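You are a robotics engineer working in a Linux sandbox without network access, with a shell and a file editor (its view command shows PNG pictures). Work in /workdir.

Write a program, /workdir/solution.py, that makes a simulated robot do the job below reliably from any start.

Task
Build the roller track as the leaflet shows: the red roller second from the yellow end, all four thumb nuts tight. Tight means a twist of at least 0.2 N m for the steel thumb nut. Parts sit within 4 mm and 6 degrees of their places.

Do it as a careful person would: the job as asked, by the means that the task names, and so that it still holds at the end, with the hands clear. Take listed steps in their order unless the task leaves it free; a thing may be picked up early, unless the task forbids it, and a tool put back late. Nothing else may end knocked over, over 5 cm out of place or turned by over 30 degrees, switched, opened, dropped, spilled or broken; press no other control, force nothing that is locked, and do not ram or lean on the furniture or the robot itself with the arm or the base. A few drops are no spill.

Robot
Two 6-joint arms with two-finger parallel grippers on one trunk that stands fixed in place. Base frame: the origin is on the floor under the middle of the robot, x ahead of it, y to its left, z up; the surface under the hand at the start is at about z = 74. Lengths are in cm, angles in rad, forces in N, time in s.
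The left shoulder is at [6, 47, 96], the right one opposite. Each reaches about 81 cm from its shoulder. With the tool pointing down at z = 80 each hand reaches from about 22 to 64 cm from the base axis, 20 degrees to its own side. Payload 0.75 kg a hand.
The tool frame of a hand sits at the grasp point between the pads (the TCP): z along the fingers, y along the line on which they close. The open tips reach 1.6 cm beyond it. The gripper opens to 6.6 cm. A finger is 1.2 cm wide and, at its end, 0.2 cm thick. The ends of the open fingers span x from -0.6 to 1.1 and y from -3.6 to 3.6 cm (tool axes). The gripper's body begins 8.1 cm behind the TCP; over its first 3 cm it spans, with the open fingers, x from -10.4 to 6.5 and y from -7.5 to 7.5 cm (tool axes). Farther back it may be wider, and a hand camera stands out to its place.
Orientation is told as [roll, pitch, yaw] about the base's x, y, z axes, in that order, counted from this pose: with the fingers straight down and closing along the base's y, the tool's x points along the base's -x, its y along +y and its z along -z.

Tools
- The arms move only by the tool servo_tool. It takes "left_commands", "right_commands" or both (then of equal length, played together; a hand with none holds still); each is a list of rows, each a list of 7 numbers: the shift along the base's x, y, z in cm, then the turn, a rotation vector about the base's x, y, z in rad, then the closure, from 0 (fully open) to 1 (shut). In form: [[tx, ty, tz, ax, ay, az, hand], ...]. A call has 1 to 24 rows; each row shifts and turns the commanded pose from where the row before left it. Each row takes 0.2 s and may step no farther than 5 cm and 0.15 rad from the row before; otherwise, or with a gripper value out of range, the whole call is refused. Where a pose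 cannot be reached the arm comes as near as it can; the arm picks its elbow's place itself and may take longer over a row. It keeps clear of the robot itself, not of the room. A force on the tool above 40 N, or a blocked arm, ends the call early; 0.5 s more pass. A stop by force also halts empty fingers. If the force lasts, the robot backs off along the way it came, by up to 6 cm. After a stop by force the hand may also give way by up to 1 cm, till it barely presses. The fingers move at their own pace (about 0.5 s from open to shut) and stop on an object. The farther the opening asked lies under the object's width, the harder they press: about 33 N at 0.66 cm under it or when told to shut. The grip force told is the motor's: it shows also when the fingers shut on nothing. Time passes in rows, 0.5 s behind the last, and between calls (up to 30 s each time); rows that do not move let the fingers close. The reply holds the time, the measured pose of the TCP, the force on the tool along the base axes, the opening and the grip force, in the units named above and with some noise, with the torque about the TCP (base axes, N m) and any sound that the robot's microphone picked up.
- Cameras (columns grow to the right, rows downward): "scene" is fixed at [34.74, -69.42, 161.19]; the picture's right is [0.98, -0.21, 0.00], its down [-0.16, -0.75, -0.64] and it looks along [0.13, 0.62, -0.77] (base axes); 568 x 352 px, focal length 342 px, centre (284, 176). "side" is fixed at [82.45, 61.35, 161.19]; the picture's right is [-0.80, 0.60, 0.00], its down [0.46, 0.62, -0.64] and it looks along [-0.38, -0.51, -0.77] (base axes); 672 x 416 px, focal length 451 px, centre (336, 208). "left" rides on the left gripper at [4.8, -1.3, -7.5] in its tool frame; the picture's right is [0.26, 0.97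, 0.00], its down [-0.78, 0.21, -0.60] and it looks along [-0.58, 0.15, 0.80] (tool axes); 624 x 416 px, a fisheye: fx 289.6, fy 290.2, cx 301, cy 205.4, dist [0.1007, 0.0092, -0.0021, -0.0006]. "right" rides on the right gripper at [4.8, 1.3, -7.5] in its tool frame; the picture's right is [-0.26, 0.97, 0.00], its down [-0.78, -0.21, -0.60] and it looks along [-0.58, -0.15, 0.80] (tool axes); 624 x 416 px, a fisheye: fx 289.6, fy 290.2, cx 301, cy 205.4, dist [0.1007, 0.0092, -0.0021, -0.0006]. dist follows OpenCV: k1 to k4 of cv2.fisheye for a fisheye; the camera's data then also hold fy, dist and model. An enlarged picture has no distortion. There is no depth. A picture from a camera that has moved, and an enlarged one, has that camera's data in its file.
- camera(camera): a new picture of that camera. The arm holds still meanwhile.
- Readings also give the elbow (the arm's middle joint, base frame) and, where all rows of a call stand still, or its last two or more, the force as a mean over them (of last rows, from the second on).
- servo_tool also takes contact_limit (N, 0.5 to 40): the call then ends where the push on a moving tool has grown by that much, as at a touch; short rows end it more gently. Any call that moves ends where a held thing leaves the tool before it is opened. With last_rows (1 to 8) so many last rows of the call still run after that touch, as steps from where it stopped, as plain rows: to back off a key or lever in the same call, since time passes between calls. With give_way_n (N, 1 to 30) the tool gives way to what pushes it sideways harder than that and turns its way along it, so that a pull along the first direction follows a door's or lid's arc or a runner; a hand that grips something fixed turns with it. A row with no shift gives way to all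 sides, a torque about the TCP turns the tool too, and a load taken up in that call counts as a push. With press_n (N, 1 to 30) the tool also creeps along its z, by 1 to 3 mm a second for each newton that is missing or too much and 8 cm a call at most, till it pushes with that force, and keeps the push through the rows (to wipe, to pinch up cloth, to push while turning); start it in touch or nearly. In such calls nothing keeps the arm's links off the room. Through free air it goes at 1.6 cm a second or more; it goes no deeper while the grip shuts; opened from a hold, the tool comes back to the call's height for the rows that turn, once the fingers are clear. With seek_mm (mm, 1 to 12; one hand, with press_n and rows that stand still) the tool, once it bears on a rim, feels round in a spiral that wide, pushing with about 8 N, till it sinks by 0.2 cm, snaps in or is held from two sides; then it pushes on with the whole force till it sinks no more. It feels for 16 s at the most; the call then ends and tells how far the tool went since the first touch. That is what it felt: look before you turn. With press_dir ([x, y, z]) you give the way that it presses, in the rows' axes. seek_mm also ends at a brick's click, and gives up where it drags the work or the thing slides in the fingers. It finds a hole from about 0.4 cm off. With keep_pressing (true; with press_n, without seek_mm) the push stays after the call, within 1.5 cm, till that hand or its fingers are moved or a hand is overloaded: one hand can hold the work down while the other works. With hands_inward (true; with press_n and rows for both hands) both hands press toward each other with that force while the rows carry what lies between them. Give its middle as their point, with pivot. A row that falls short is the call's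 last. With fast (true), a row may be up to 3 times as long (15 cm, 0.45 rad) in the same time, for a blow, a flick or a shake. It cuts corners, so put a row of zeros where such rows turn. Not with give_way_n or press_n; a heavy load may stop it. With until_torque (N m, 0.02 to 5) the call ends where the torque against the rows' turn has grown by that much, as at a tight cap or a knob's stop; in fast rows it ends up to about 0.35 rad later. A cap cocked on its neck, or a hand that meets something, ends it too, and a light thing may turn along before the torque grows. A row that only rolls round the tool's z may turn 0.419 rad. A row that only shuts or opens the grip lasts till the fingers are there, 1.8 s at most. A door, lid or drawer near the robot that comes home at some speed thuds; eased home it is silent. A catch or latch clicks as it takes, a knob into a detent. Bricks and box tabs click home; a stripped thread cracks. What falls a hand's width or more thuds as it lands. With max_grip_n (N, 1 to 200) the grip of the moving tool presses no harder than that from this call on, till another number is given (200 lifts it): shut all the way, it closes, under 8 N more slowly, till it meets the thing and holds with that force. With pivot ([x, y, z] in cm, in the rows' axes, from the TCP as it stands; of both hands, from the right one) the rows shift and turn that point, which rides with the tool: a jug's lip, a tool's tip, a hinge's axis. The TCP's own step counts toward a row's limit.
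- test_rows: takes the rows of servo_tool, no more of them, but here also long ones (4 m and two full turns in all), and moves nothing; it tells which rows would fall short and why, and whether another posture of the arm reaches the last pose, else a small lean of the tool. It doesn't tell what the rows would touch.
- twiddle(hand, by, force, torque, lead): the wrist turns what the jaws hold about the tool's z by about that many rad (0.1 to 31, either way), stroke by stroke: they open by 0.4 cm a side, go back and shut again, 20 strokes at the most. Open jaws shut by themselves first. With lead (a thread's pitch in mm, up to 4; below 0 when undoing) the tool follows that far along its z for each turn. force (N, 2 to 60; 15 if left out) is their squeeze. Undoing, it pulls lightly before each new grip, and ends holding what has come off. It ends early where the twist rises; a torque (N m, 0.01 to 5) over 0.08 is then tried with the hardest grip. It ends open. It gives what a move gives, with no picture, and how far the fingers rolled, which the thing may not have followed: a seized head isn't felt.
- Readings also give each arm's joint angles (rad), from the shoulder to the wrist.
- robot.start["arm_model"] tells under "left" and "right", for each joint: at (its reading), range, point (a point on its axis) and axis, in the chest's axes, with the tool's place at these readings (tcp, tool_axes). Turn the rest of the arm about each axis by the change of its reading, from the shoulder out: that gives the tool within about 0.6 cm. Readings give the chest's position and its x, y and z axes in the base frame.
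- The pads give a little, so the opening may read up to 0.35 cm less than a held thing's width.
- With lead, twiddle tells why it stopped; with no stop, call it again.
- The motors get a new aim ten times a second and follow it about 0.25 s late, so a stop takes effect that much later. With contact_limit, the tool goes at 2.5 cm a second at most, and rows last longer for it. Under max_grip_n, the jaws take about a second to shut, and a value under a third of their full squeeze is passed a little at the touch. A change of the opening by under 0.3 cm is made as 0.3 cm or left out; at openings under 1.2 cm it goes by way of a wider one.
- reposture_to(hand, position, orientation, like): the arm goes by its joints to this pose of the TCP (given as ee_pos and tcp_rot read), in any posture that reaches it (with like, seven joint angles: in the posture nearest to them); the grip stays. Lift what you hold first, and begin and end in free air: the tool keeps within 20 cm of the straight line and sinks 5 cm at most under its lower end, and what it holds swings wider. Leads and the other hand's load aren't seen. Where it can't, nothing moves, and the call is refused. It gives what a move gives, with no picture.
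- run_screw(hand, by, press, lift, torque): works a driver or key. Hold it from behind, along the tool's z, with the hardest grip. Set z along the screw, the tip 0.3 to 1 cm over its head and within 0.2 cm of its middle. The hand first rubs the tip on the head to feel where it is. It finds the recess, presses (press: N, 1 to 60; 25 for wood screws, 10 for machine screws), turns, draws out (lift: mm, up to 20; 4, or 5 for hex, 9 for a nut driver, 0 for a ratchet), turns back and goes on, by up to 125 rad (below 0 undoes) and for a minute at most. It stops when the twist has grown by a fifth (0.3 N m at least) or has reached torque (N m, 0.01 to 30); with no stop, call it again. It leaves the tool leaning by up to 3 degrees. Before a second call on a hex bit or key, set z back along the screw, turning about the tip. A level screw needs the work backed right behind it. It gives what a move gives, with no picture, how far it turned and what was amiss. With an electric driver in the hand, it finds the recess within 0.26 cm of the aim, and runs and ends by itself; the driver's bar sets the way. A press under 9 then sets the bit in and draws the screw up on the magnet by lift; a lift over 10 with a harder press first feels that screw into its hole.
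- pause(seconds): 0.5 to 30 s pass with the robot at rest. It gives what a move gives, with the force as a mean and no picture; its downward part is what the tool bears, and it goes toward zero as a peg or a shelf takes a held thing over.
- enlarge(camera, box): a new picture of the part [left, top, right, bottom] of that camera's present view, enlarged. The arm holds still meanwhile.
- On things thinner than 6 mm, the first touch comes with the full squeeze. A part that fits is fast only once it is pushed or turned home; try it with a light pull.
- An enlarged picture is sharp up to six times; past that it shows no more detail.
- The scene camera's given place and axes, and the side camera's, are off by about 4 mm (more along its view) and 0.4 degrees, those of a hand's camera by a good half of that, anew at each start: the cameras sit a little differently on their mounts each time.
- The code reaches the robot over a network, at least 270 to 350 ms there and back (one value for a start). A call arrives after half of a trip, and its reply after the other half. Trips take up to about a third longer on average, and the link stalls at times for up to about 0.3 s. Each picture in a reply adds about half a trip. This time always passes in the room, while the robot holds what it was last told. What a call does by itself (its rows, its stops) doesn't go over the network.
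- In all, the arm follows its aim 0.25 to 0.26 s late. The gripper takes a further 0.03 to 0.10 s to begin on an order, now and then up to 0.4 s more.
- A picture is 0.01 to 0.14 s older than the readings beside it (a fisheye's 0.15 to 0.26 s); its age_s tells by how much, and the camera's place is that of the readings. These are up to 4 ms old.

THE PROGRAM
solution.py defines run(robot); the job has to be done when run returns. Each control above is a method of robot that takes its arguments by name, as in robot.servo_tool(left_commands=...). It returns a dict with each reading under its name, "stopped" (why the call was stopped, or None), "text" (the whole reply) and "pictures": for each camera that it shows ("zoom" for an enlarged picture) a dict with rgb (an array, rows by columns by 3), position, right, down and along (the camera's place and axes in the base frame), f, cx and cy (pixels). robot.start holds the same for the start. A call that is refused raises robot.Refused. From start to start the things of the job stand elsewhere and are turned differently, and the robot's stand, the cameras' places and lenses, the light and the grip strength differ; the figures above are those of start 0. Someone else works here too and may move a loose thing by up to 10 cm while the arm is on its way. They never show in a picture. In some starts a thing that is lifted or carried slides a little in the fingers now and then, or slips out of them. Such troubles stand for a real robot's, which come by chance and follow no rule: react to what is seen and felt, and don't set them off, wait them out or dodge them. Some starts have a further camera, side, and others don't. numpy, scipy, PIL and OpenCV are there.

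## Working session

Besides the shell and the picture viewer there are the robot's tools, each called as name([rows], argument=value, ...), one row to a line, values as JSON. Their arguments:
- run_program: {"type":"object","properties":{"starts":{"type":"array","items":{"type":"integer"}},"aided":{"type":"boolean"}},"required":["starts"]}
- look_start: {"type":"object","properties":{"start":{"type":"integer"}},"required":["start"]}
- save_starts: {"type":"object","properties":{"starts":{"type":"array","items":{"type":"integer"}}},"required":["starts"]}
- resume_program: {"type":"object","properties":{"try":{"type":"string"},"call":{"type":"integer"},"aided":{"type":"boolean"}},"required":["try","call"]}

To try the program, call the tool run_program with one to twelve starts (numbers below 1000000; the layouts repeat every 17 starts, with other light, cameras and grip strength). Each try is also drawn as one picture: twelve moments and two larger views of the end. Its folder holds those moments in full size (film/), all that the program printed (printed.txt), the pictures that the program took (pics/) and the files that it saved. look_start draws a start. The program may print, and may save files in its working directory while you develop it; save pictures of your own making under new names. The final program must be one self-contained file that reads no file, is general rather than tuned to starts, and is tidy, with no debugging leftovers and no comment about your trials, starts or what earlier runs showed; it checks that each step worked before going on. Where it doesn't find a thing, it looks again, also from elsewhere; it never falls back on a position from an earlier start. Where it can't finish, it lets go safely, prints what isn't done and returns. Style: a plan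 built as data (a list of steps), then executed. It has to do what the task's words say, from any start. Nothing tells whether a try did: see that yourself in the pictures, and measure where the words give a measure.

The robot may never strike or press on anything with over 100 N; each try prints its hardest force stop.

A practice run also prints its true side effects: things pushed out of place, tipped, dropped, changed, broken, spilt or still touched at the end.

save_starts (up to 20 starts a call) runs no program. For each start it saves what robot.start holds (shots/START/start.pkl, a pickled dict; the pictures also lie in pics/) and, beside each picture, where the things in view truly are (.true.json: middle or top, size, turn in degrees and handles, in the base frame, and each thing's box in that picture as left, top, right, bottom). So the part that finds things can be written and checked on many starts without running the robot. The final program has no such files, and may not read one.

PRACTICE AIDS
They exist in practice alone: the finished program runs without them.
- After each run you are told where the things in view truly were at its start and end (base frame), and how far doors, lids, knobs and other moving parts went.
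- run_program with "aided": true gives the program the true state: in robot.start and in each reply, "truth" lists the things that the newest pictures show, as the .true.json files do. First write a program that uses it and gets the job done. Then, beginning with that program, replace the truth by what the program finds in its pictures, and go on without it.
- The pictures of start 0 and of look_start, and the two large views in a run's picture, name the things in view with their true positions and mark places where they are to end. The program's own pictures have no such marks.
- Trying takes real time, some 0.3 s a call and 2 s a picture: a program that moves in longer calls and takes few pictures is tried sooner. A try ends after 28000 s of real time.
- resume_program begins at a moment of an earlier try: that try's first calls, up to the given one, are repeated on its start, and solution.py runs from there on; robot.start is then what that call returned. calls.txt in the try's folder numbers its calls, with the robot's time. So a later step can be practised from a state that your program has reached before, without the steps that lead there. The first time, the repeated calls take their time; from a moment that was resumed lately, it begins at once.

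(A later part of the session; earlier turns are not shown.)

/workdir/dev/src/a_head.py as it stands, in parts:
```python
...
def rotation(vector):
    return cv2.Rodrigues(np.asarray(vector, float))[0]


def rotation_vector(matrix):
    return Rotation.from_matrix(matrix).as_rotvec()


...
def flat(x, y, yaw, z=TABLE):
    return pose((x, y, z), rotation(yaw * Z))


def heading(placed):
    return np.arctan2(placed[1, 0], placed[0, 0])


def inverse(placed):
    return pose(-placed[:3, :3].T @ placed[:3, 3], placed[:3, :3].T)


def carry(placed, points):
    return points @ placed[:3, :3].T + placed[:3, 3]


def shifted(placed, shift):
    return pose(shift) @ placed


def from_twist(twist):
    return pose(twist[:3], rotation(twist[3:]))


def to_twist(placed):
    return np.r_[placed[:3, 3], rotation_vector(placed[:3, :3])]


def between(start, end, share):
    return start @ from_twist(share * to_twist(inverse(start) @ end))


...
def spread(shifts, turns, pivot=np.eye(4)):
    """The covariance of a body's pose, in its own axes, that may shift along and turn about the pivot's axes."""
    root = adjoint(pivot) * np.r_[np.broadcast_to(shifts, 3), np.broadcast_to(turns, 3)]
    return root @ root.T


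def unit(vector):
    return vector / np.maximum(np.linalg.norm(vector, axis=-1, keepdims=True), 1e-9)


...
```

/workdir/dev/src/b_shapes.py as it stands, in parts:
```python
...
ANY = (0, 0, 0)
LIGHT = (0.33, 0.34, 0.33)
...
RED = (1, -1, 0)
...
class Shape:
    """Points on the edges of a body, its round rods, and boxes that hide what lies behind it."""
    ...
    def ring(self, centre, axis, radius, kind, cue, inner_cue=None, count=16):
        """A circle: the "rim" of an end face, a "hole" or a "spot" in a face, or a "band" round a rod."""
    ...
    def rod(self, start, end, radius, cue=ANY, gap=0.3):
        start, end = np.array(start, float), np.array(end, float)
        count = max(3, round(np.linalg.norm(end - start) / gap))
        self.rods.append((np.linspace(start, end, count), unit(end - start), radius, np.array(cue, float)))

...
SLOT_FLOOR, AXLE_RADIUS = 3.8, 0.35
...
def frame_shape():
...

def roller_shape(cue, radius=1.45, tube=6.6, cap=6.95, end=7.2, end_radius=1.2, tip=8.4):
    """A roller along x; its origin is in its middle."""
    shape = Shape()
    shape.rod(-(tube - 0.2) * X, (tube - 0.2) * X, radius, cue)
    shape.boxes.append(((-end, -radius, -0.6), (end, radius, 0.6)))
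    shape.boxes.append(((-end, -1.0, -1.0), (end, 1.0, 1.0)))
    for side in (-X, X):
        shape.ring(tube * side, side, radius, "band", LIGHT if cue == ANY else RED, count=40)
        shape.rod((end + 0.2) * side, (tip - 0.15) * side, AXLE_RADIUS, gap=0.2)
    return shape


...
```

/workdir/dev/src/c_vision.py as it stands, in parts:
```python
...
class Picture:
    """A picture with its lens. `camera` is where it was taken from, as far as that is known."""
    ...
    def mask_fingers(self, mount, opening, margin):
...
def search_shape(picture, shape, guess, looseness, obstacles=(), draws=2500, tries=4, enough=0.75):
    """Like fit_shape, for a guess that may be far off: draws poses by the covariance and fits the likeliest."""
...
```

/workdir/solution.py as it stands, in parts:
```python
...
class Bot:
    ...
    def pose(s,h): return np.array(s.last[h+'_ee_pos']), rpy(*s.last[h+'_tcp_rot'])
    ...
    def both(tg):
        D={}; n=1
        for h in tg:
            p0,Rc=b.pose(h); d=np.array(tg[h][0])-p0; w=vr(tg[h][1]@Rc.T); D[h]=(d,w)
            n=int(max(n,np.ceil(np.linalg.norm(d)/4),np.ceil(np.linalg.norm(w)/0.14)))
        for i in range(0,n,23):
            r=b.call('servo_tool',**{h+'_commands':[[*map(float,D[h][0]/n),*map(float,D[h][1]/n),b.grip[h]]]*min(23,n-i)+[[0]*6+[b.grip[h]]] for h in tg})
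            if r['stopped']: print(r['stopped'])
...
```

View /tmp/a.png

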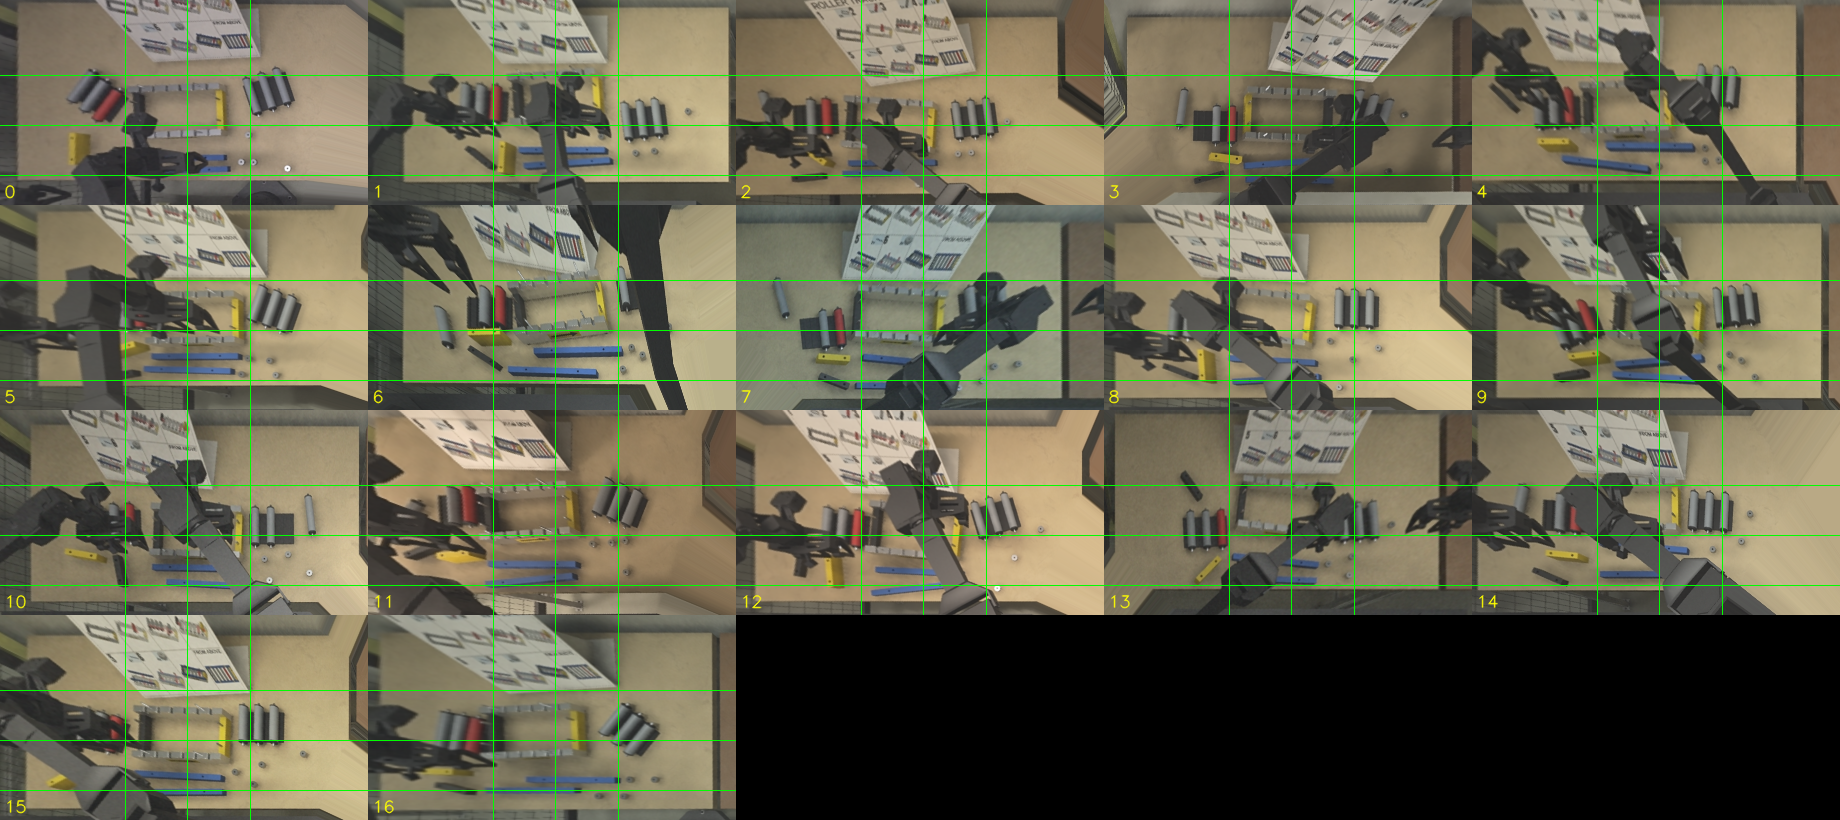

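```bash
cd /workdir/dev; cat > src/d_arm.py <<'E'


# ---------------------------------------------------------------- arms

SHOULDER = {hand: np.array([6.0, 47.0 * SIDE[hand], 96.0]) for hand in HANDS}
UPPER_ARM, FOREARM, HAND_LENGTH = np.array([5.955, 0, 30.0]), 30.0, 19.97
JOINT_LOW = np.array([-1.7, -1.7, 0.3, -1.5, 0.35, -2.9])
JOINT_HIGH = np.array([1.7, 1.18, 3.0, 1.5, 2.15, 2.9])
# How far the command of each joint must lead before friction lets the joint follow.
SLACK = np.array([0.002, 0.010, 0.008, 0.006, 0.005, 0.006])
DOWN = np.diag([-1.0, 1.0, -1.0])


class Trouble(Exception):
    """A step did not work out."""


def forward(hand, joints):
    """The tool's pose at these joint angles."""
    spin, placed = -SIDE[hand] * Z, pose(SHOULDER[hand])
    links = (0 * Z, UPPER_ARM, FOREARM * Z, 0 * Z, 0 * Z, HAND_LENGTH * Z)
    for axis, angle, link in zip((spin, Y, Y, spin, Y, spin), joints, links):
        turn = rotation(axis * angle)
        placed = placed @ pose(turn @ link, turn)
    return placed


def backward(hand, tool):
    """The joint angles, elbow up, for a pose of the tool; out of reach, those of the stretched arm."""
    wrist = tool[:3, 3] - HAND_LENGTH * tool[:3, 2] - SHOULDER[hand]
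    upper, far = np.linalg.norm(UPPER_ARM), np.linalg.norm(wrist)
    waist, slope = np.arctan2(wrist[1], wrist[0]), np.arccos(wrist[2] / far)
    shoulder = slope - np.arccos(min(1, (upper ** 2 + far ** 2 - FOREARM ** 2) / (2 * upper * far)))
    forearm = slope + np.arccos(min(1, (FOREARM ** 2 + far ** 2 - upper ** 2) / (2 * FOREARM * far)))
    shoulder -= np.arctan2(UPPER_ARM[0], UPPER_ARM[2])
    rest = (rotation(waist * Z) @ rotation(forearm * Y)).T @ tool[:3, :3]
    spin = -SIDE[hand]
    return np.array([spin * waist, shoulder, forearm - shoulder, spin * np.arctan2(rest[1, 2], rest[0, 2]),
                     np.arccos(np.clip(rest[2, 2], -1, 1)), spin * np.arctan2(rest[2, 1], -rest[2, 0])])


def read_tool(reply, hand):
    return pose(reply[hand + "_ee_pos"], Rotation.from_euler("xyz", reply[hand + "_tcp_rot"]).as_matrix() @ DOWN)


class Calibration:
    """A Kalman filter over the frame's place and each arm's errors: joint zeros, stand and camera mount."""

    ARM = {"left": slice(0, 18), "right": slice(18, 36)}
    FRAME = slice(36, 39)

    def __init__(self, start):
        self.nominal_mount = {hand: inverse(read_tool(start, hand)) @ Picture(start["pictures"][hand]).camera
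                              for hand in HANDS}
        self.state = np.zeros(39)
        sizes = np.r_[0.04, 0.008, 0.008, 0.07, 0.04, 0.06, [0.25] * 3, [0.003] * 3, [0.2] * 3, [0.004] * 3]
        self.covariance = np.diag(np.r_[sizes, sizes, 1, 1, 0.03] ** 2)
        for hand in HANDS:
            # The errors of the joints turn the hand, but leave its fingertips within some millimetres.
            joints = backward(hand, read_tool(start, hand))
            self.correct(self.slopes(lambda: self.tool(hand, joints))[:3], np.zeros(3), np.eye(3) / 0.9 ** 2)

    def stand(self, hand):
        shoulder = pose(SHOULDER[hand])
        return shoulder @ from_twist(self.state[self.ARM[hand]][6:12]) @ inverse(shoulder)

    def tool(self, hand, joints):
        """Where the tool truly is when the joints read so."""
        return self.stand(hand) @ forward(hand, joints + self.state[self.ARM[hand]][:6])

    def joints(self, hand, tool):
        return backward(hand, inverse(self.stand(hand)) @ tool) - self.state[self.ARM[hand]][:6]

    def mount(self, hand):
        return self.nominal_mount[hand] @ from_twist(self.state[self.ARM[hand]][12:])

    def camera(self, hand, joints):
        return self.tool(hand, joints) @ self.mount(hand)

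    def frame(self):
        return flat(*self.state[self.FRAME])

    def put_frame(self, placed, shift, turn):
        self.state[self.FRAME] = *placed[:2, 3], heading(placed)
        self.covariance[self.FRAME] = self.covariance[:, self.FRAME] = 0
        self.loosen_frame(shift, turn)

    def loosen_frame(self, shift, turn):
        self.covariance[self.FRAME, self.FRAME] += np.diag([shift, shift, turn]) ** 2

    def slopes(self, locate):
        """How a pose that follows from the state moves with it, in the pose's own axes."""
        back, result = inverse(locate()), np.zeros((6, len(self.state)))
        for index in range(len(self.state)):
            self.state[index] += 1e-5
            change = back @ locate()
            self.state[index] -= 1e-5
            result[:, index] = np.r_[change[:3, 3], change[2, 1], change[0, 2], change[1, 0]] / 1e-5
        return result

    def looseness(self, locate):
        slopes = self.slopes(locate)
        return slopes @ self.covariance @ slopes.T

    def correct(self, slopes, surprise, information):
        shared = self.covariance @ slopes.T
        gain = shared @ information @ np.linalg.inv(np.eye(len(surprise)) + slopes @ shared @ information)
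        self.state += gain @ surprise
        self.covariance -= gain @ shared.T
        self.covariance = (self.covariance + self.covariance.T) / 2

    def observe(self, locate, fit):
        """Takes in a fit of the body whose pose in the camera's axes `locate` predicts."""
        unmodelled = spread(0.035, 0.002, inverse(fit.placed))
        information = fit.information @ np.linalg.inv(np.eye(6) + unmodelled @ fit.information)
        state, covariance = self.state.copy(), self.covariance.copy()
        for _ in range(3):
            slopes = self.slopes(locate)
            surprise = to_twist(inverse(locate()) @ fit.placed) + slopes @ (self.state - state)
            self.state, self.covariance = state.copy(), covariance.copy()
            self.correct(slopes, surprise, information)


class Arm:
    """One arm: its readings, and how far its command leads them."""

    def __init__(self, rig, hand):
        self.rig, self.hand = rig, hand
        self.lead = np.zeros(6)
        self.closure = 0.0

    @property
    def joints(self):
        return backward(self.hand, read_tool(self.rig.reply, self.hand))

    @property
    def tool(self):
        return self.rig.calibration.tool(self.hand, self.joints)

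    @property
    def opening(self):
        return self.rig.reply[self.hand + "_grip_width"]

    def path(self, goal, step, straight):
        """Joint angles, row by row, that ease from here to a pose of the tool."""
        start, first, last = self.tool, self.joints, self.rig.calibration.joints(self.hand, goal)
        turn = np.abs(last - first) @ (1, 0.5, 0.5, 0.7, 0.5, 1)
        count = max(np.linalg.norm(goal[:3, 3] - start[:3, 3]) / step, turn / min(0.13, 0.05 * step))
        lengths = np.ones(int(np.ceil(count))) if count < 1.5 else np.r_[0.4, np.ones(int(np.ceil(count - 0.6))), 0.35]
        shares = np.cumsum(lengths) / lengths.sum()
        if straight:
            return [self.rig.calibration.joints(self.hand, between(start, goal, share)) for share in shares]
        return [first + share * (last - first) for share in shares]

    def commands(self, path):
        """The commanded joint angles, from the present ones on, that bring the arm along a path in spite of friction."""
        result, before, lead = [self.joints + self.lead], self.joints, np.clip(self.lead, -SLACK, SLACK)
        for joints in path:
            moves = np.abs(joints - before) > (0.0003, 0.0006, 0.001, 0.0012, 0.0015, 0.0015)
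            lead = np.where(moves, np.sign(joints - before) * SLACK, lead)
            before = np.where(moves, joints, before)
            result.append(before + lead)
        return result

    def rows(self, commands):
        poses, rows = [forward(self.hand, joints) for joints in commands], []
        for before, after in zip(poses, poses[1:]):
            row = np.r_[after[:3, 3] - before[:3, 3], rotation_vector(after[:3, :3] @ before[:3, :3].T)]
            parts = int(max(np.linalg.norm(row[:3]) / 4.9, np.linalg.norm(row[3:]) / 0.148)) + 1
            rows += [[*(row / parts).tolist(), self.closure]] * parts
        return rows

    def still(self, count=1):
        return [[0.0] * 6 + [self.closure]] * count

    def move(self, goal, step=4.0, straight=False, touching=False):
        self.rig.play({self: self.commands(self.path(goal, step, straight))}, touching)

    def miss(self, goal):
        """How far the fingertips, and things a hand's breadth from them, lie from a pose."""
        error = to_twist(inverse(goal) @ self.tool)
        return np.hypot(np.linalg.norm(error[:3]), 8 * np.linalg.norm(error[3:]))

    def settle(self, goal, tolerance, tries=4):
        for _ in range(tries):
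            if self.miss(goal) > tolerance:
                self.move(goal, 2.0, straight=True)

    def open_to(self, opening, **options):
        self.closure = float(np.clip(1 - opening / FULL_OPENING, 0, 1))
        self.rig.call("servo_tool", **{self.hand + "_commands": self.still()}, **options)

    def look(self):
        """A picture of the hand's camera, with its true place."""
        picture = Picture(self.rig.call("camera", camera=self.hand)["pictures"][self.hand])
        picture.mask_fingers(self.rig.calibration.mount(self.hand), self.opening, 0.03)
        picture.hand, picture.joints = self.hand, self.joints
        return picture


class Rig:
    """The robot with both arms."""

    def __init__(self, robot):
        self.robot, self.reply = robot, robot.start
        self.calibration = Calibration(robot.start)
        self.arms = {hand: Arm(self, hand) for hand in HANDS}

    def call(self, tool, **arguments):
        reply = getattr(self.robot, tool)(**arguments)
        if "left_ee_pos" in reply:
            self.reply = reply
        return reply

    def play(self, commands, touching=False):
        """Plays commanded joint angles on one arm or both. In touch, what the arm lags is kept as its strain."""
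        rows = {arm: arm.rows(joints) for arm, joints in commands.items()}
        count = max(map(len, rows.values()))
        rows = {arm.hand + "_commands": own + arm.still(count - len(own)) for arm, own in rows.items()}
        for first in range(0, count, 24):
            stopped = self.call("servo_tool", **{key: own[first:first + 24] for key, own in rows.items()})["stopped"]
            if stopped:
                for arm in commands:
                    arm.lead = np.zeros(6)
                raise Trouble(f"a move was stopped: {stopped}")
        for arm, joints in commands.items():
            arm.lead = joints[-1] - arm.joints
            if not touching:
                arm.lead = np.clip(arm.lead, -SLACK, SLACK)

    def move(self, goals, step=4.0):
        self.play({arm: arm.commands(arm.path(goal, step, False)) for arm, goal in goals.items()})
E
python - <<'E'
s=open('/workdir/dev/src/b_shapes.py').read()
i=s.index('def roller_shape')
s=s[:i]+'''def roller_shape(cue):
    """A roller along x; its origin is in its middle."""
    shape = Shape()
    shape.rod(-6.4 * X, 6.4 * X, 1.5, cue)
    shape.boxes += [((-7.1, -1.37, -0.6), (7.1, 1.37, 0.6)), ((-7.1, -1.05, -1.05), (7.1, 1.05, 1.05))]
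    for side in (-X, X):
        shape.ring(6.6 * side, side, 1.5, "band", LIGHT if cue == ANY else RED, count=40)
        shape.rod(7.4 * side, 8.25 * side, AXLE_RADIUS, gap=0.2)
    return shape


def nut_shape():
    """A nut; its origin is in the middle of its underside."""
    shape = Shape()
    shape.ring(1.42 * Z, Z, 1.17, "rim", ANY, count=48)
    shape.ring(1.42 * Z, Z, 0.3, "hole", LIGHT, count=24)
    shape.rod(0.3 * Z, 1.2 * Z, 1.19)
    shape.boxes.append(((-0.8, -0.8, 0), (0.8, 0.8, 1.42)))
    return shape
'''
open('/workdir/dev/src/b_shapes.py','w').write(s)
E
cat > x0.py <<'E'

import pickle, time
np.set_printoptions(precision=2,suppress=True,linewidth=200)
FRAME=frame_shape(); LOG=[]
def upright(p,yaw,pitch=0.):
    return pose(p,rotation(yaw*Z)@rotation(pitch*Y)@DOWN)
def leaned(hand,T,pivot=0.,reach=58.5):
    d=T[:3,3]-SHOULDER[hand]; d[2]=0; ax=np.cross(unit(d),Z)
    for t in np.arange(0,0.9,0.03):
        T1=pose(T[:3,3],rotation(ax*t)@T[:3,:3])
        if np.linalg.norm(T1[:3,3]-20*T1[:3,2]-SHOULDER[hand])<reach: break
    return T1
def snap(arm,tag):
    p=arm.look(); c=arm.rig.calibration
    LOG.append(dict(tag=tag,hand=arm.hand,shot=arm.rig.reply['pictures'][arm.hand],camera=c.camera(arm.hand,p.joints),mount=c.mount(arm.hand),opening=arm.opening,truth=arm.rig.reply.get('truth'),frame=c.frame()))
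    return p
def see_frame(rig,p,obst=(),shape=FRAME):
    c=rig.calibration; loc=lambda: inverse(c.camera(p.hand,p.joints))@c.frame(); G=loc()
    L=c.looseness(loc)+spread(0.06,0.004,inverse(G))
    f=search_shape(p,shape,G,L,obst)
    if f.quality<0.7 and f.count:
        g=search_shape(p,shape,f.placed,L,obst); f=g if g.quality>f.quality else f
    e=to_twist(inverse(c.frame())@c.camera(p.hand,p.joints)@f.placed)
    if f.quality>0.5: c.observe(loc,f)
    print(' frame',p.hand,'q %.2f n %d'%(f.quality,f.count),'mm',10*e[:3],'mrad',1000*e[3:])
    return f
def calibrate(rig):
    c=rig.calibration; t=[t for t in rig.robot.start['truth'] if t['name']=='track frame'][0]
    c.put_frame(flat(*t['centre'][:2],np.radians(t['yaw'])),0.2,0.01); cx,cy=t['centre'][:2]
    A=rig.arms
    for a in A.values():
        T=a.tool; T[2,3]=max(T[2,3],100); a.move(T)
    rig.move({a:upright((36,36*SIDE[h],100),0) for h,a in A.items()})
    for h,a in A.items():
        s=SIDE[h]
        for dx,dy,z,yaw in [(-4,10,98,0),(-8,18,90,-1.57),(-6,8,88,0),(-6,8,90,1.3)]:
            a.move(leaned(h,upright((cx+dx,cy+dy*s,z),yaw*s))); see_frame(rig,snap(a,'cal'))
        a.move(upright((36,36*s,100),0))
E
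cat > x1.py <<'E'
def run(robot):
    rig=Rig(robot); A=rig.arms; c=rig.calibration; t0=time.time()
    calibrate(rig); print('t',rig.reply['time_s'],c.state[:6]*1000,c.state[18:24]*1000)
    rng=np.random.default_rng(1)
    for h,a in A.items():
        for P in ((30,10),(46,12),(50,40)):
            G=upright((P[0],P[1]*SIDE[h],90),rng.uniform(-1,1)); a.move(G); out=[a.miss(G)]
            for k in range(3): a.move(G,2,True); out.append(a.miss(G))
            out.append(9)
            for k in range(2):
                G=shifted(G,-2*Z); a.move(G,2,True); out.append(a.miss(G))
            out.append(9)
            for k in range(2):
                G=G@from_twist(rng.normal(size=6)*[.15,.15,.1,.005,.005,.01])
                for j in range(2): a.move(G,2,True); out.append(a.miss(G))
            print(h,P,np.array(out)*10)
        a.move(upright((36,36*SIDE[h],100),0))
    # drag
    F=c.frame(); near=-np.sign(F[0,1]); G={}
    for h,a in A.items():
        e=np.sign(F[1,0])*SIDE[h]; p=carry(F,np.array([10*e,8.65*near,3.6])); out=F[:3,0]*e
        xt=-out; R=np.stack([xt,np.cross(-Z,xt),-Z],1)
        for t in np.arange(0,0.9,0.03):
            T=pose(p,rotation(np.cross(-out,Z)*t)@R)
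            if np.linalg.norm(p+6*Z-20*T[:3,2]-SHOULDER[h])<58.5: break
        G[a]=T; print(h,'tilt',t,c.joints(h,T))
        a.open_to(4.0)
    rig.move({a:shifted(T,7*Z) for a,T in G.items()})
    for a,T in G.items():
        a.settle(shifted(T,7*Z),.2); a.move(T,2,True); a.settle(T,.15); print(a.miss(T))
    for a in G: a.open_to(0); print('width',a.opening,rig.reply[a.hand+'_gripper_force'])
    hold={a:inverse(F)@a.tool for a in G}
    for k in range(1,5):
        F1=shifted(F,-k*1.5*X)
        rig.play({a:[a.joints+a.lead]+[q+a.lead for q in a.path(F1@hold[a],1.5,True)] for a in G},True)
        for a in G: print(k,a.hand,to_twist(inverse(F1@hold[a])@a.tool)*[1,1,1,100,100,100],'lead',a.lead*1000,rig.reply[a.hand+'_wrist_force'])
    rig.play({a:a.commands([a.joints]) for a in G})
    for a in G: a.open_to(4)
    rig.move({a:shifted(a.tool,10*Z) for a in G},2)
    pickle.dump(LOG,open('log.pkl','wb')); print('end',time.time()-t0,rig.reply['time_s'])
E
cat src/[a-d]*.py x0.py x1.py > ../solution.py; python -c "import sys; sys.path.insert(0,'..'); import solution"; python - <<'E'
import pickle
for s in range(17):
    st=pickle.load(open(f'/workdir/shots/{s}/start.pkl','rb')); import json,glob
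    T=json.load(open(glob.glob(f'/workdir/shots/{s}/pics/*scene.true.json')[0])); T=T if isinstance(T,list) else T[list(T)[0]]
    print(s,[(t['centre'][:2],t['yaw']) for t in T if t['name'] in('track frame','guide rail')])
E
```

```text
Traceback (most recent call last):
  File "<stdin>", line 5, in <module>
TypeError: 'float' object is not iterable
```

run_program(starts=[0,109,105], aided=true)

```text
start 0: the program crashed; ended at 11 s after 5 calls; force stops 0; side effects: none; picture: runs/006_start0/film.png
truly, at the start (base frame, cm): track frame middle [54.4, 0.6, 78.0], turned -87.0 degrees; plain roller middle [64.3, 37.8, 76.1], turned -127.0 degrees; plain roller middle [60.7, 33.0, 76.1], turned -127.0 degrees; plain roller middle [60.6, -27.1, 76.1], turned -71.0 degrees; plain roller middle [62.5, -32.8, 76.1], turned -71.0 degrees; brake roller middle [57.1, 28.1, 76.1], turned -127.0 degrees; plain roller middle [64.4, -38.5, 76.1], turned -71.0 degrees; guide rail middle [32.0, -0.6, 75.1], turned -88.0 degrees; guide rail middle [36.8, 0.8, 75.1], turned -89.0 degrees; end stop middle [40.1, 38.7, 76.3], turned -91.0 degrees; entry block middle [36.1, 28.8, 75.3], turned -136.0 degrees; steel thumb nut middle [35.3, -27.3, 74.7], turned 8.0 degrees; steel thumb nut middle [45.9, -25.2, 74.7], turned 80.0 degrees; steel thumb nut middle [35.3, -22.5, 74.7], turned 21.0 degrees; steel thumb nut middle [32.8, -40.5, 74.7], turned -155.0 degrees; roller rest middle [62.5, -32.8, 74.5], turned -71.0 degrees
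truly, at the end (base frame, cm): track frame middle [54.4, 0.6, 78.0], turned -87.0 degrees; plain roller middle [64.3, 37.8, 76.1], turned -127.0 degrees; plain roller middle [60.7, 33.0, 76.1], turned -127.0 degrees; plain roller middle [60.6, -27.1, 76.1], turned -71.0 degrees; plain roller middle [62.5, -32.8, 76.1], turned -71.0 degrees; brake roller middle [57.1, 28.1, 76.1], turned -127.0 degrees; plain roller middle [64.4, -38.5, 76.1], turned -71.0 degrees; guide rail middle [32.0, -0.6, 75.1], turned -88.0 degrees; guide rail middle [36.8, 0.8, 75.1], turned -89.0 degrees; end stop middle [40.1, 38.7, 76.3], turned -91.0 degrees; entry block middle [36.1, 28.8, 75.3], turned -136.0 degrees; steel thumb nut middle [35.3, -27.3, 74.7], turned 8.0 degrees; steel thumb nut middle [45.9, -25.2, 74.7], turned 80.0 degrees; steel thumb nut middle [35.3, -22.5, 74.7], turned 21.0 degrees; steel thumb nut middle [32.8, -40.5, 74.7], turned -155.0 degrees; roller rest middle [60.7, 33.0, 74.5], turned -127.0 degrees
Traceback (most recent call last):
  File "solution.py", line 715, in run
    calibrate(rig); print('t',rig.reply['time_s'],c.state[:6]*1000,c.state[18:24]*1000)
    ~~~~~~~~~^^^^^
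  File "solution.py", line 711, in calibrate
    a.move(leaned(h,upright((cx+dx,cy+dy*s,z),yaw*s))); see_frame(rig,snap(a,'cal'))
                                                                      ~~~~^^^^^^^^^
  File "solution.py", line 689, in snap
    LOG.append(dict(tag=tag,hand=arm.hand,shot=arm.rig.reply['pictures'][arm.hand],camera=c.camera(arm.hand,p.joints),mount=c.mount(arm.hand),opening=arm.opening,truth=arm.rig.reply.get('truth'),frame=c.frame()))
                                               ~~~~~~~~~~~~~~~~~~~~~~~~~^^^^^^^^^^
KeyError: 'left'

start 109: the program crashed; ended at 10 s after 5 calls; force stops 0; side effects: none; picture: runs/006_start109/film.png
truly, at the start (base frame, cm): track frame middle [54.1, 12.1, 78.0], turned -94.0 degrees; plain roller middle [62.2, 57.2, 75.5], turned -75.0 degrees; plain roller middle [49.4, 40.6, 76.1], turned -84.0 degrees; plain roller middle [58.4, -16.2, 76.1], turned -84.0 degrees; plain roller middle [59.0, -22.2, 76.1], turned -84.0 degrees; brake roller middle [49.9, 34.6, 76.1], turned -84.0 degrees; plain roller middle [59.5, -28.1, 76.1], turned -84.0 degrees; guide rail middle [27.6, 11.1, 75.1], turned -91.0 degrees; guide rail middle [37.2, 8.5, 75.1], turned -96.0 degrees; end stop middle [37.7, 37.5, 76.3], turned -4.0 degrees; entry block middle [29.5, 36.8, 75.3], turned -21.0 degrees; steel thumb nut middle [29.7, -21.6, 74.7], turned 176.0 degrees; steel thumb nut middle [36.2, -35.4, 74.7], turned 63.0 degrees; steel thumb nut middle [26.9, -12.1, 74.7], turned 78.0 degrees; steel thumb nut middle [35.2, -26.1, 74.7], turned 59.0 degrees; roller rest middle [59.0, -22.2, 74.5], turned -84.0 degrees
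truly, at the end (base frame, cm): track frame middle [54.1, 12.1, 78.0], turned -94.0 degrees; plain roller middle [62.2, 57.2, 75.5], turned -75.0 degrees; plain roller middle [49.4, 40.6, 76.1], turned -84.0 degrees; plain roller middle [58.4, -16.2, 76.1], turned -84.0 degrees; plain roller middle [59.0, -22.2, 76.1], turned -84.0 degrees; brake roller middle [49.9, 34.6, 76.1], turned -84.0 degrees; plain roller middle [59.5, -28.1, 76.1], turned -84.0 degrees; guide rail middle [27.6, 11.1, 75.1], turned -91.0 degrees; guide rail middle [37.2, 8.5, 75.1], turned -96.0 degrees; end stop middle [37.7, 37.5, 76.3], turned -4.0 degrees; entry block middle [29.5, 36.8, 75.3], turned -21.0 degrees; steel thumb nut middle [29.7, -21.6, 74.7], turned 176.0 degrees; steel thumb nut middle [36.2, -35.4, 74.7], turned 63.0 degrees; steel thumb nut middle [26.9, -12.1, 74.7], turned 78.0 degrees; steel thumb nut middle [35.2, -26.1, 74.7], turned 59.0 degrees; roller rest middle [49.4, 40.6, 74.5], turned -84.0 degrees
Traceback (most recent call last):
  File "solution.py", line 715, in run
    calibrate(rig); print('t',rig.reply['time_s'],c.state[:6]*1000,c.state[18:24]*1000)
    ~~~~~~~~~^^^^^
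  File "solution.py", line 711, in calibrate
    a.move(leaned(h,upright((cx+dx,cy+dy*s,z),yaw*s))); see_frame(rig,snap(a,'cal'))
                                                                      ~~~~^^^^^^^^^
  File "solution.py", line 689, in snap
    LOG.append(dict(tag=tag,hand=arm.hand,shot=arm.rig.reply['pictures'][arm.hand],camera=c.camera(arm.hand,p.joints),mount=c.mount(arm.hand),opening=arm.opening,truth=arm.rig.reply.get('truth'),frame=c.frame()))
                                               ~~~~~~~~~~~~~~~~~~~~~~~~~^^^^^^^^^^
KeyError: 'left'

start 105: the program crashed; ended at 12 s after 5 calls; force stops 0; side effects: none; picture: runs/006_start105/film.png
truly, at the start (base frame, cm): track frame middle [52.4, 2.9, 78.0], turned 87.0 degrees; plain roller middle [55.9, 44.2, 75.5], turned -98.0 degrees; plain roller middle [49.2, 30.8, 76.1], turned -91.0 degrees; plain roller middle [55.4, -23.2, 76.1], turned -108.0 degrees; plain roller middle [53.5, -28.9, 76.1], turned -108.0 degrees; brake roller middle [49.1, 24.8, 76.1], turned -91.0 degrees; plain roller middle [51.7, -34.6, 76.1], turned -108.0 degrees; guide rail middle [27.5, 1.9, 75.1], turned -91.0 degrees; guide rail middle [34.4, 2.6, 75.1], turned -86.0 degrees; end stop middle [36.0, 27.5, 76.3], turned -8.0 degrees; entry block middle [28.8, 33.5, 75.3], turned 15.0 degrees; steel thumb nut middle [38.3, -27.4, 74.7], turned 64.0 degrees; steel thumb nut middle [31.0, -37.4, 74.7], turned -32.0 degrees; steel thumb nut middle [32.2, -21.1, 74.7], turned 178.0 degrees; steel thumb nut middle [53.3, -43.8, 74.7], turned -54.0 degrees; roller rest middle [53.5, -28.9, 74.5], turned -108.0 degrees
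truly, at the end (base frame, cm): track frame middle [52.4, 2.9, 78.0], turned 87.0 degrees; plain roller middle [55.9, 44.2, 75.5], turned -98.0 degrees; plain roller middle [49.2, 30.8, 76.1], turned -91.0 degrees; plain roller middle [55.4, -23.2, 76.1], turned -108.0 degrees; plain roller middle [53.5, -28.9, 76.1], turned -108.0 degrees; brake roller middle [49.1, 24.8, 76.1], turned -91.0 degrees; plain roller middle [51.7, -34.6, 76.1], turned -108.0 degrees; guide rail middle [27.5, 1.9, 75.1], turned -91.0 degrees; guide rail middle [34.4, 2.6, 75.1], turned -86.0 degrees; end stop middle [36.0, 27.5, 76.3], turned -8.0 degrees; entry block middle [28.8, 33.5, 75.3], turned 15.0 degrees; steel thumb nut middle [38.3, -27.4, 74.7], turned 64.0 degrees; steel thumb nut middle [31.0, -37.4, 74.7], turned -32.0 degrees; steel thumb nut middle [32.2, -21.1, 74.7], turned 178.0 degrees; steel thumb nut middle [53.3, -43.8, 74.7], turned -54.0 degrees; roller rest middle [49.2, 30.8, 74.5], turned -91.0 degrees
Traceback (most recent call last):
  File "solution.py", line 715, in run
    calibrate(rig); print('t',rig.reply['time_s'],c.state[:6]*1000,c.state[18:24]*1000)
    ~~~~~~~~~^^^^^
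  File "solution.py", line 711, in calibrate
    a.move(leaned(h,upright((cx+dx,cy+dy*s,z),yaw*s))); see_frame(rig,snap(a,'cal'))
                                                                      ~~~~^^^^^^^^^
  File "solution.py", line 689, in snap
    LOG.append(dict(tag=tag,hand=arm.hand,shot=arm.rig.reply['pictures'][arm.hand],camera=c.camera(arm.hand,p.joints),mount=c.mount(arm.hand),opening=arm.opening,truth=arm.rig.reply.get('truth'),frame=c.frame()))
                                               ~~~~~~~~~~~~~~~~~~~~~~~~~^^^^^^^^^^
KeyError: 'left'
```

```bash
cd /workdir/dev; python - <<'E'
s=open('x0.py').read()
s=s.replace("def upright(","""_call=Rig.call
def call2(self,tool,**k):
    r=_call(self,tool,**k); self.last=r; return r
Rig.call=call2
def upright(""",1).replace("arm.rig.reply['pictures']","arm.rig.last['pictures']").replace("arm.rig.reply.get('truth')","arm.rig.last.get('truth')")
open('x0.py','w').write(s)
E
cat src/[a-d]*.py x0.py x1.py > ../solution.py
```

```text
(no output)
```

run_program(starts=[0,109], aided=true)

```text
start 0: the program ran to its end; ended at 188 s after 112 calls; force stops 0; side effects: none; picture: runs/007_start0/film.png
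truly, at the start (base frame, cm): track frame middle [54.4, 0.6, 78.0], turned -87.0 degrees; plain roller middle [64.3, 37.8, 76.1], turned -127.0 degrees; plain roller middle [60.7, 33.0, 76.1], turned -127.0 degrees; plain roller middle [60.6, -27.1, 76.1], turned -71.0 degrees; plain roller middle [62.5, -32.8, 76.1], turned -71.0 degrees; brake roller middle [57.1, 28.1, 76.1], turned -127.0 degrees; plain roller middle [64.4, -38.5, 76.1], turned -71.0 degrees; guide rail middle [32.0, -0.6, 75.1], turned -88.0 degrees; guide rail middle [36.8, 0.8, 75.1], turned -89.0 degrees; end stop middle [40.1, 38.7, 76.3], turned -91.0 degrees; entry block middle [36.1, 28.8, 75.3], turned -136.0 degrees; steel thumb nut middle [35.3, -27.3, 74.7], turned 8.0 degrees; steel thumb nut middle [45.9, -25.2, 74.7], turned 80.0 degrees; steel thumb nut middle [35.3, -22.5, 74.7], turned 21.0 degrees; steel thumb nut middle [32.8, -40.5, 74.7], turned -155.0 degrees; roller rest middle [62.5, -32.8, 74.5], turned -71.0 degrees
truly, at the end (base frame, cm): track frame middle [48.5, 0.6, 78.0], turned -88.0 degrees; plain roller middle [64.3, 37.8, 76.1], turned -127.0 degrees; plain roller middle [60.7, 33.0, 76.1], turned -127.0 degrees; plain roller middle [60.6, -27.1, 76.1], turned -71.0 degrees; plain roller middle [62.5, -32.8, 76.1], turned -71.0 degrees; brake roller middle [57.1, 28.1, 76.1], turned -127.0 degrees; plain roller middle [64.4, -38.5, 76.1], turned -71.0 degrees; guide rail middle [32.0, -0.6, 75.1], turned -88.0 degrees; guide rail middle [36.2, 0.8, 75.1], turned -87.0 degrees; end stop middle [40.1, 38.7, 76.3], turned -91.0 degrees; entry block middle [36.1, 28.8, 75.3], turned -136.0 degrees; steel thumb nut middle [35.3, -27.3, 74.7], turned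 8.0 degrees; steel thumb nut middle [45.9, -25.2, 74.7], turned 80.0 degrees; steel thumb nut middle [35.3, -22.5, 74.7], turned 21.0 degrees; steel thumb nut middle [32.8, -40.5, 74.7], turned -155.0 degrees; roller rest middle [60.7, 33.0, 74.5], turned -127.0 degrees
 frame left q 0.78 n 469 mm [-15.17   6.7  -10.62] mrad [ 17.82  61.84 -15.5 ]
 frame left q 0.78 n 688 mm [-0.46  0.8  -1.24] mrad [-5.77  9.02  4.19]
 frame left q 0.77 n 512 mm [-0.11  1.26  0.06] mrad [-3.15 -2.41  1.21]
 frame left q 0.84 n 294 mm [-1.13  0.39 -0.09] mrad [ 0.43  2.14 -0.02]
 frame right q 0.74 n 459 mm [-16.83 -17.76  10.32] mrad [-72.98  91.5  -44.56]
 frame right q 0.72 n 708 mm [3.86 0.67 0.02] mrad [ 0.62 -4.21 -0.3 ]
 frame right q 0.85 n 480 mm [-1.02  0.61  0.76] mrad [ 0.62 -0.82 -1.67]
 frame right q 0.94 n 281 mm [ 0.21 -0.   -0.1 ] mrad [ 1.27  1.07 -0.09]
t 60.4 [-14.4   -4.55   1.99  57.63 -26.95  -4.19] [  36.91    7.8     1.27 -109.68  -12.53  -18.17]
left (30, 10) [ 2.06  1.86  1.49  2.11 90.    2.47  4.13 90.    4.95  2.02  2.1   1.18]
left (46, 12) [ 2.38  1.29  1.86  1.33 90.    2.04  5.79 90.    5.98  2.78  3.77  2.12]
left (50, 40) [ 9.41  2.14  2.47  1.94 90.    2.2   4.18 90.    4.25  4.35  0.69  1.35]
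right (30, 10) [ 4.53  5.39  2.57  1.98 90.    3.84  3.35 90.    2.96  1.45  1.76  2.39]
right (46, 12) [ 3.75  6.18  3.17  2.67 90.    5.55  2.55 90.    3.33  0.62  3.23  6.31]
right (50, 40) [ 7.82  6.2   2.54  1.65 90.    2.    1.34 90.    1.01  0.74  1.15  3.4 ]
left tilt 0.0 [ 0.77  0.9   1.11 -0.06  1.16  2.38]
right tilt 0.0 [0.7  0.9  1.08 0.11 1.17 2.28]
0.235093194549146
0.14436546627707253
width 2.28 33.1
width 2.28 32.7
1 left [-0.03 -0.57 -0.01  0.83  0.79 -1.29] lead [  7.88 -14.64  17.83   6.8    9.48  -5.67] [19.8, -16.0, -1.7]
1 right [-0.02  0.83 -0.01 -1.25  0.4  -0.8 ] lead [10.39 -6.03 19.58  6.35  3.32 10.8 ] [13.7, 11.7, 0.7]
2 left [-0.18 -0.05 -0.02  0.11  0.19 -0.71] lead [11.06 -9.63  8.56  6.37 15.91 -9.4 ] [12.4, -8.9, 1.0]
2 right [ 0.13  0.18 -0.02 -0.74  0.12 -0.33] lead [ 9.33 -8.9  26.2  10.92  5.94 10.85] [16.8, 13.4, 0.1]
3 left [-0.    0.15 -0.02 -0.46 -0.4  -0.44] lead [  9.24  -9.86   9.89   5.31   8.8  -15.04] [12.9, -10.1, 0.2]
3 right [-0.09 -0.06 -0.03 -0.46  0.27  0.16] lead [ 9.37 -1.74 13.26 12.17 16.95  8.73] [15.8, 13.8, -0.2]
4 left [ 0.02 -0.21 -0.01  0.46  0.12  0.22] lead [ 11.1  -11.55  13.83   8.62  10.38 -12.8 ] [15.5, -13.4, 0.0]
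4 right [-0.1   0.17 -0.08  0.1  -0.47  0.53] lead [12.05 -4.16 20.96 15.39  7.69  4.42] [12.7, 9.1, 1.3]
end 218.2839949131012 187.7

start 109: the program ran to its end; ended at 188 s after 112 calls; force stops 0; side effects: none; picture: runs/007_start109/film.png
truly, at the start (base frame, cm): track frame middle [54.1, 12.1, 78.0], turned -94.0 degrees; plain roller middle [62.2, 57.2, 75.5], turned -75.0 degrees; plain roller middle [49.4, 40.6, 76.1], turned -84.0 degrees; plain roller middle [58.4, -16.2, 76.1], turned -84.0 degrees; plain roller middle [59.0, -22.2, 76.1], turned -84.0 degrees; brake roller middle [49.9, 34.6, 76.1], turned -84.0 degrees; plain roller middle [59.5, -28.1, 76.1], turned -84.0 degrees; guide rail middle [27.6, 11.1, 75.1], turned -91.0 degrees; guide rail middle [37.2, 8.5, 75.1], turned -96.0 degrees; end stop middle [37.7, 37.5, 76.3], turned -4.0 degrees; entry block middle [29.5, 36.8, 75.3], turned -21.0 degrees; steel thumb nut middle [29.7, -21.6, 74.7], turned 176.0 degrees; steel thumb nut middle [36.2, -35.4, 74.7], turned 63.0 degrees; steel thumb nut middle [26.9, -12.1, 74.7], turned 78.0 degrees; steel thumb nut middle [35.2, -26.1, 74.7], turned 59.0 degrees; roller rest middle [59.0, -22.2, 74.5], turned -84.0 degrees
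truly, at the end (base frame, cm): track frame middle [48.2, 12.2, 78.0], turned -93.0 degrees; plain roller middle [62.2, 57.2, 75.5], turned -75.0 degrees; plain roller middle [49.4, 40.6, 76.1], turned -84.0 degrees; plain roller middle [58.4, -16.2, 76.1], turned -84.0 degrees; plain roller middle [59.0, -22.2, 76.1], turned -84.0 degrees; brake roller middle [49.9, 34.6, 76.1], turned -84.0 degrees; plain roller middle [59.5, -28.1, 76.1], turned -84.0 degrees; guide rail middle [27.6, 11.1, 75.1], turned -91.0 degrees; guide rail middle [35.9, 8.6, 75.1], turned -93.0 degrees; end stop middle [37.7, 37.5, 76.3], turned -4.0 degrees; entry block middle [29.5, 36.8, 75.3], turned -21.0 degrees; steel thumb nut middle [29.7, -21.6, 74.7], turned 176.0 degrees; steel thumb nut middle [36.2, -35.4, 74.7], turned 63.0 degrees; steel thumb nut middle [26.9, -12.1, 74.7], turned 78.0 degrees; steel thumb nut middle [35.2, -26.1, 74.7], turned 59.0 degrees; roller rest middle [49.4, 40.6, 74.5], turned -84.0 degrees
 frame left q 0.67 n 518 mm [ 25.41 -21.39   9.86] mrad [ -39.48  -98.4  -105.71]
 frame left q 0.55 n 711 mm [ 1.52 -0.6  -0.47] mrad [ 6.93  2.84 -5.89]
 frame left q 0.64 n 451 mm [ 0.07 -1.75  0.1 ] mrad [ 0.99 -1.74 -0.72]
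 frame left q 0.72 n 285 mm [ 0.4  -1.98 -0.17] mrad [-4.71 -1.38 -3.52]
 frame right q 0.64 n 488 mm [  1.77 -12.37   2.19] mrad [-39.09  24.54  -8.16]
 frame right q 0.80 n 690 mm [-0.63  5.08  3.21] mrad [-2.32 11.41 -0.  ]
 frame right q 0.59 n 433 mm [-1.12  1.94  0.56] mrad [-12.86   7.38   1.63]
 frame right q 0.70 n 284 mm [ 1.44  1.94 -0.  ] mrad [ 3.47 -1.4  -1.02]
t 58.5 [ 31.61   1.94  -4.55 -99.37  21.12 139.69] [ 26.15   3.08   0.69 -71.38  -6.35  15.71]
left (30, 10) [ 2.75  2.15  2.    3.13 90.    2.04  4.9  90.    5.96  1.06  1.53  0.78]
left (46, 12) [ 2.04  2.25  3.61  0.96 90.    4.85  4.23 90.    4.27  1.74  1.63  2.3 ]
left (50, 40) [ 4.46  1.32  3.38  1.4  90.    2.07  3.68 90.    2.21  4.13  3.03  2.3 ]
right (30, 10) [ 4.76  1.43  1.88  2.48 90.    2.11  2.23 90.    1.25  2.68  1.2   1.83]
right (46, 12) [ 2.55  2.22  4.31  3.76 90.    4.56  6.06 90.    5.81  2.24  3.03  3.03]
right (50, 40) [ 6.55  0.97  3.42  3.14 90.    3.05  4.68 90.    4.16  2.83  1.5   0.94]
left tilt 0.0 [0.51 0.65 1.59 0.1  0.88 1.9 ]
right tilt 0.32999999999999996 [0.82 1.06 0.82 0.3  1.01 2.38]
0.09659847016903315
0.0903113789268554
width 2.29 31.2
width 2.29 30.5
1 left [-0.03 -0.89 -0.03  2.02  0.94 -1.41] lead [ 10.05 -17.94  13.68   1.78  14.22 -11.93] [14.8, -7.7, 0.9]
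1 right [-0.    1.06 -0.01 -1.64  1.51 -0.31] lead [11.39 -7.72 23.08 -4.8   9.27 16.21] [16.9, 17.2, 0.5]
2 left [ 0.08 -0.03 -0.04  0.4   0.29 -1.12] lead [  9.03 -16.22  11.94   1.03  19.11 -23.62] [12.5, -7.1, 0.1]
2 right [-0.1   0.19 -0.04 -0.76  0.57 -0.27] lead [14.16 -1.78  9.87 -4.5  25.05 22.61] [15.7, 16.9, 0.7]
3 left [ 0.06 -0.08 -0.06  0.07 -0.1  -0.34] lead [  8.15 -17.24  16.64   2.64  15.58 -29.  ] [13.1, -8.2, -0.9]
3 right [-0.08  0.19 -0.06  0.05 -0.68 -0.08] lead [16.92 -5.91 20.85  1.14 12.34 21.28] [14.8, 14.3, 0.6]
4 left [ 0.04  0.11 -0.09 -0.21  0.41 -0.8 ] lead [  8.26 -13.38  13.37  -3.76  15.29 -32.42] [12.1, -7.8, -0.5]
4 right [-0.08  0.18 -0.06 -0.18 -0.52 -0.78] lead [19.05 -7.69 26.76  7.55  5.07 26.14] [14.9, 15.9, 0.5]
end 217.66512537002563 187.4
```

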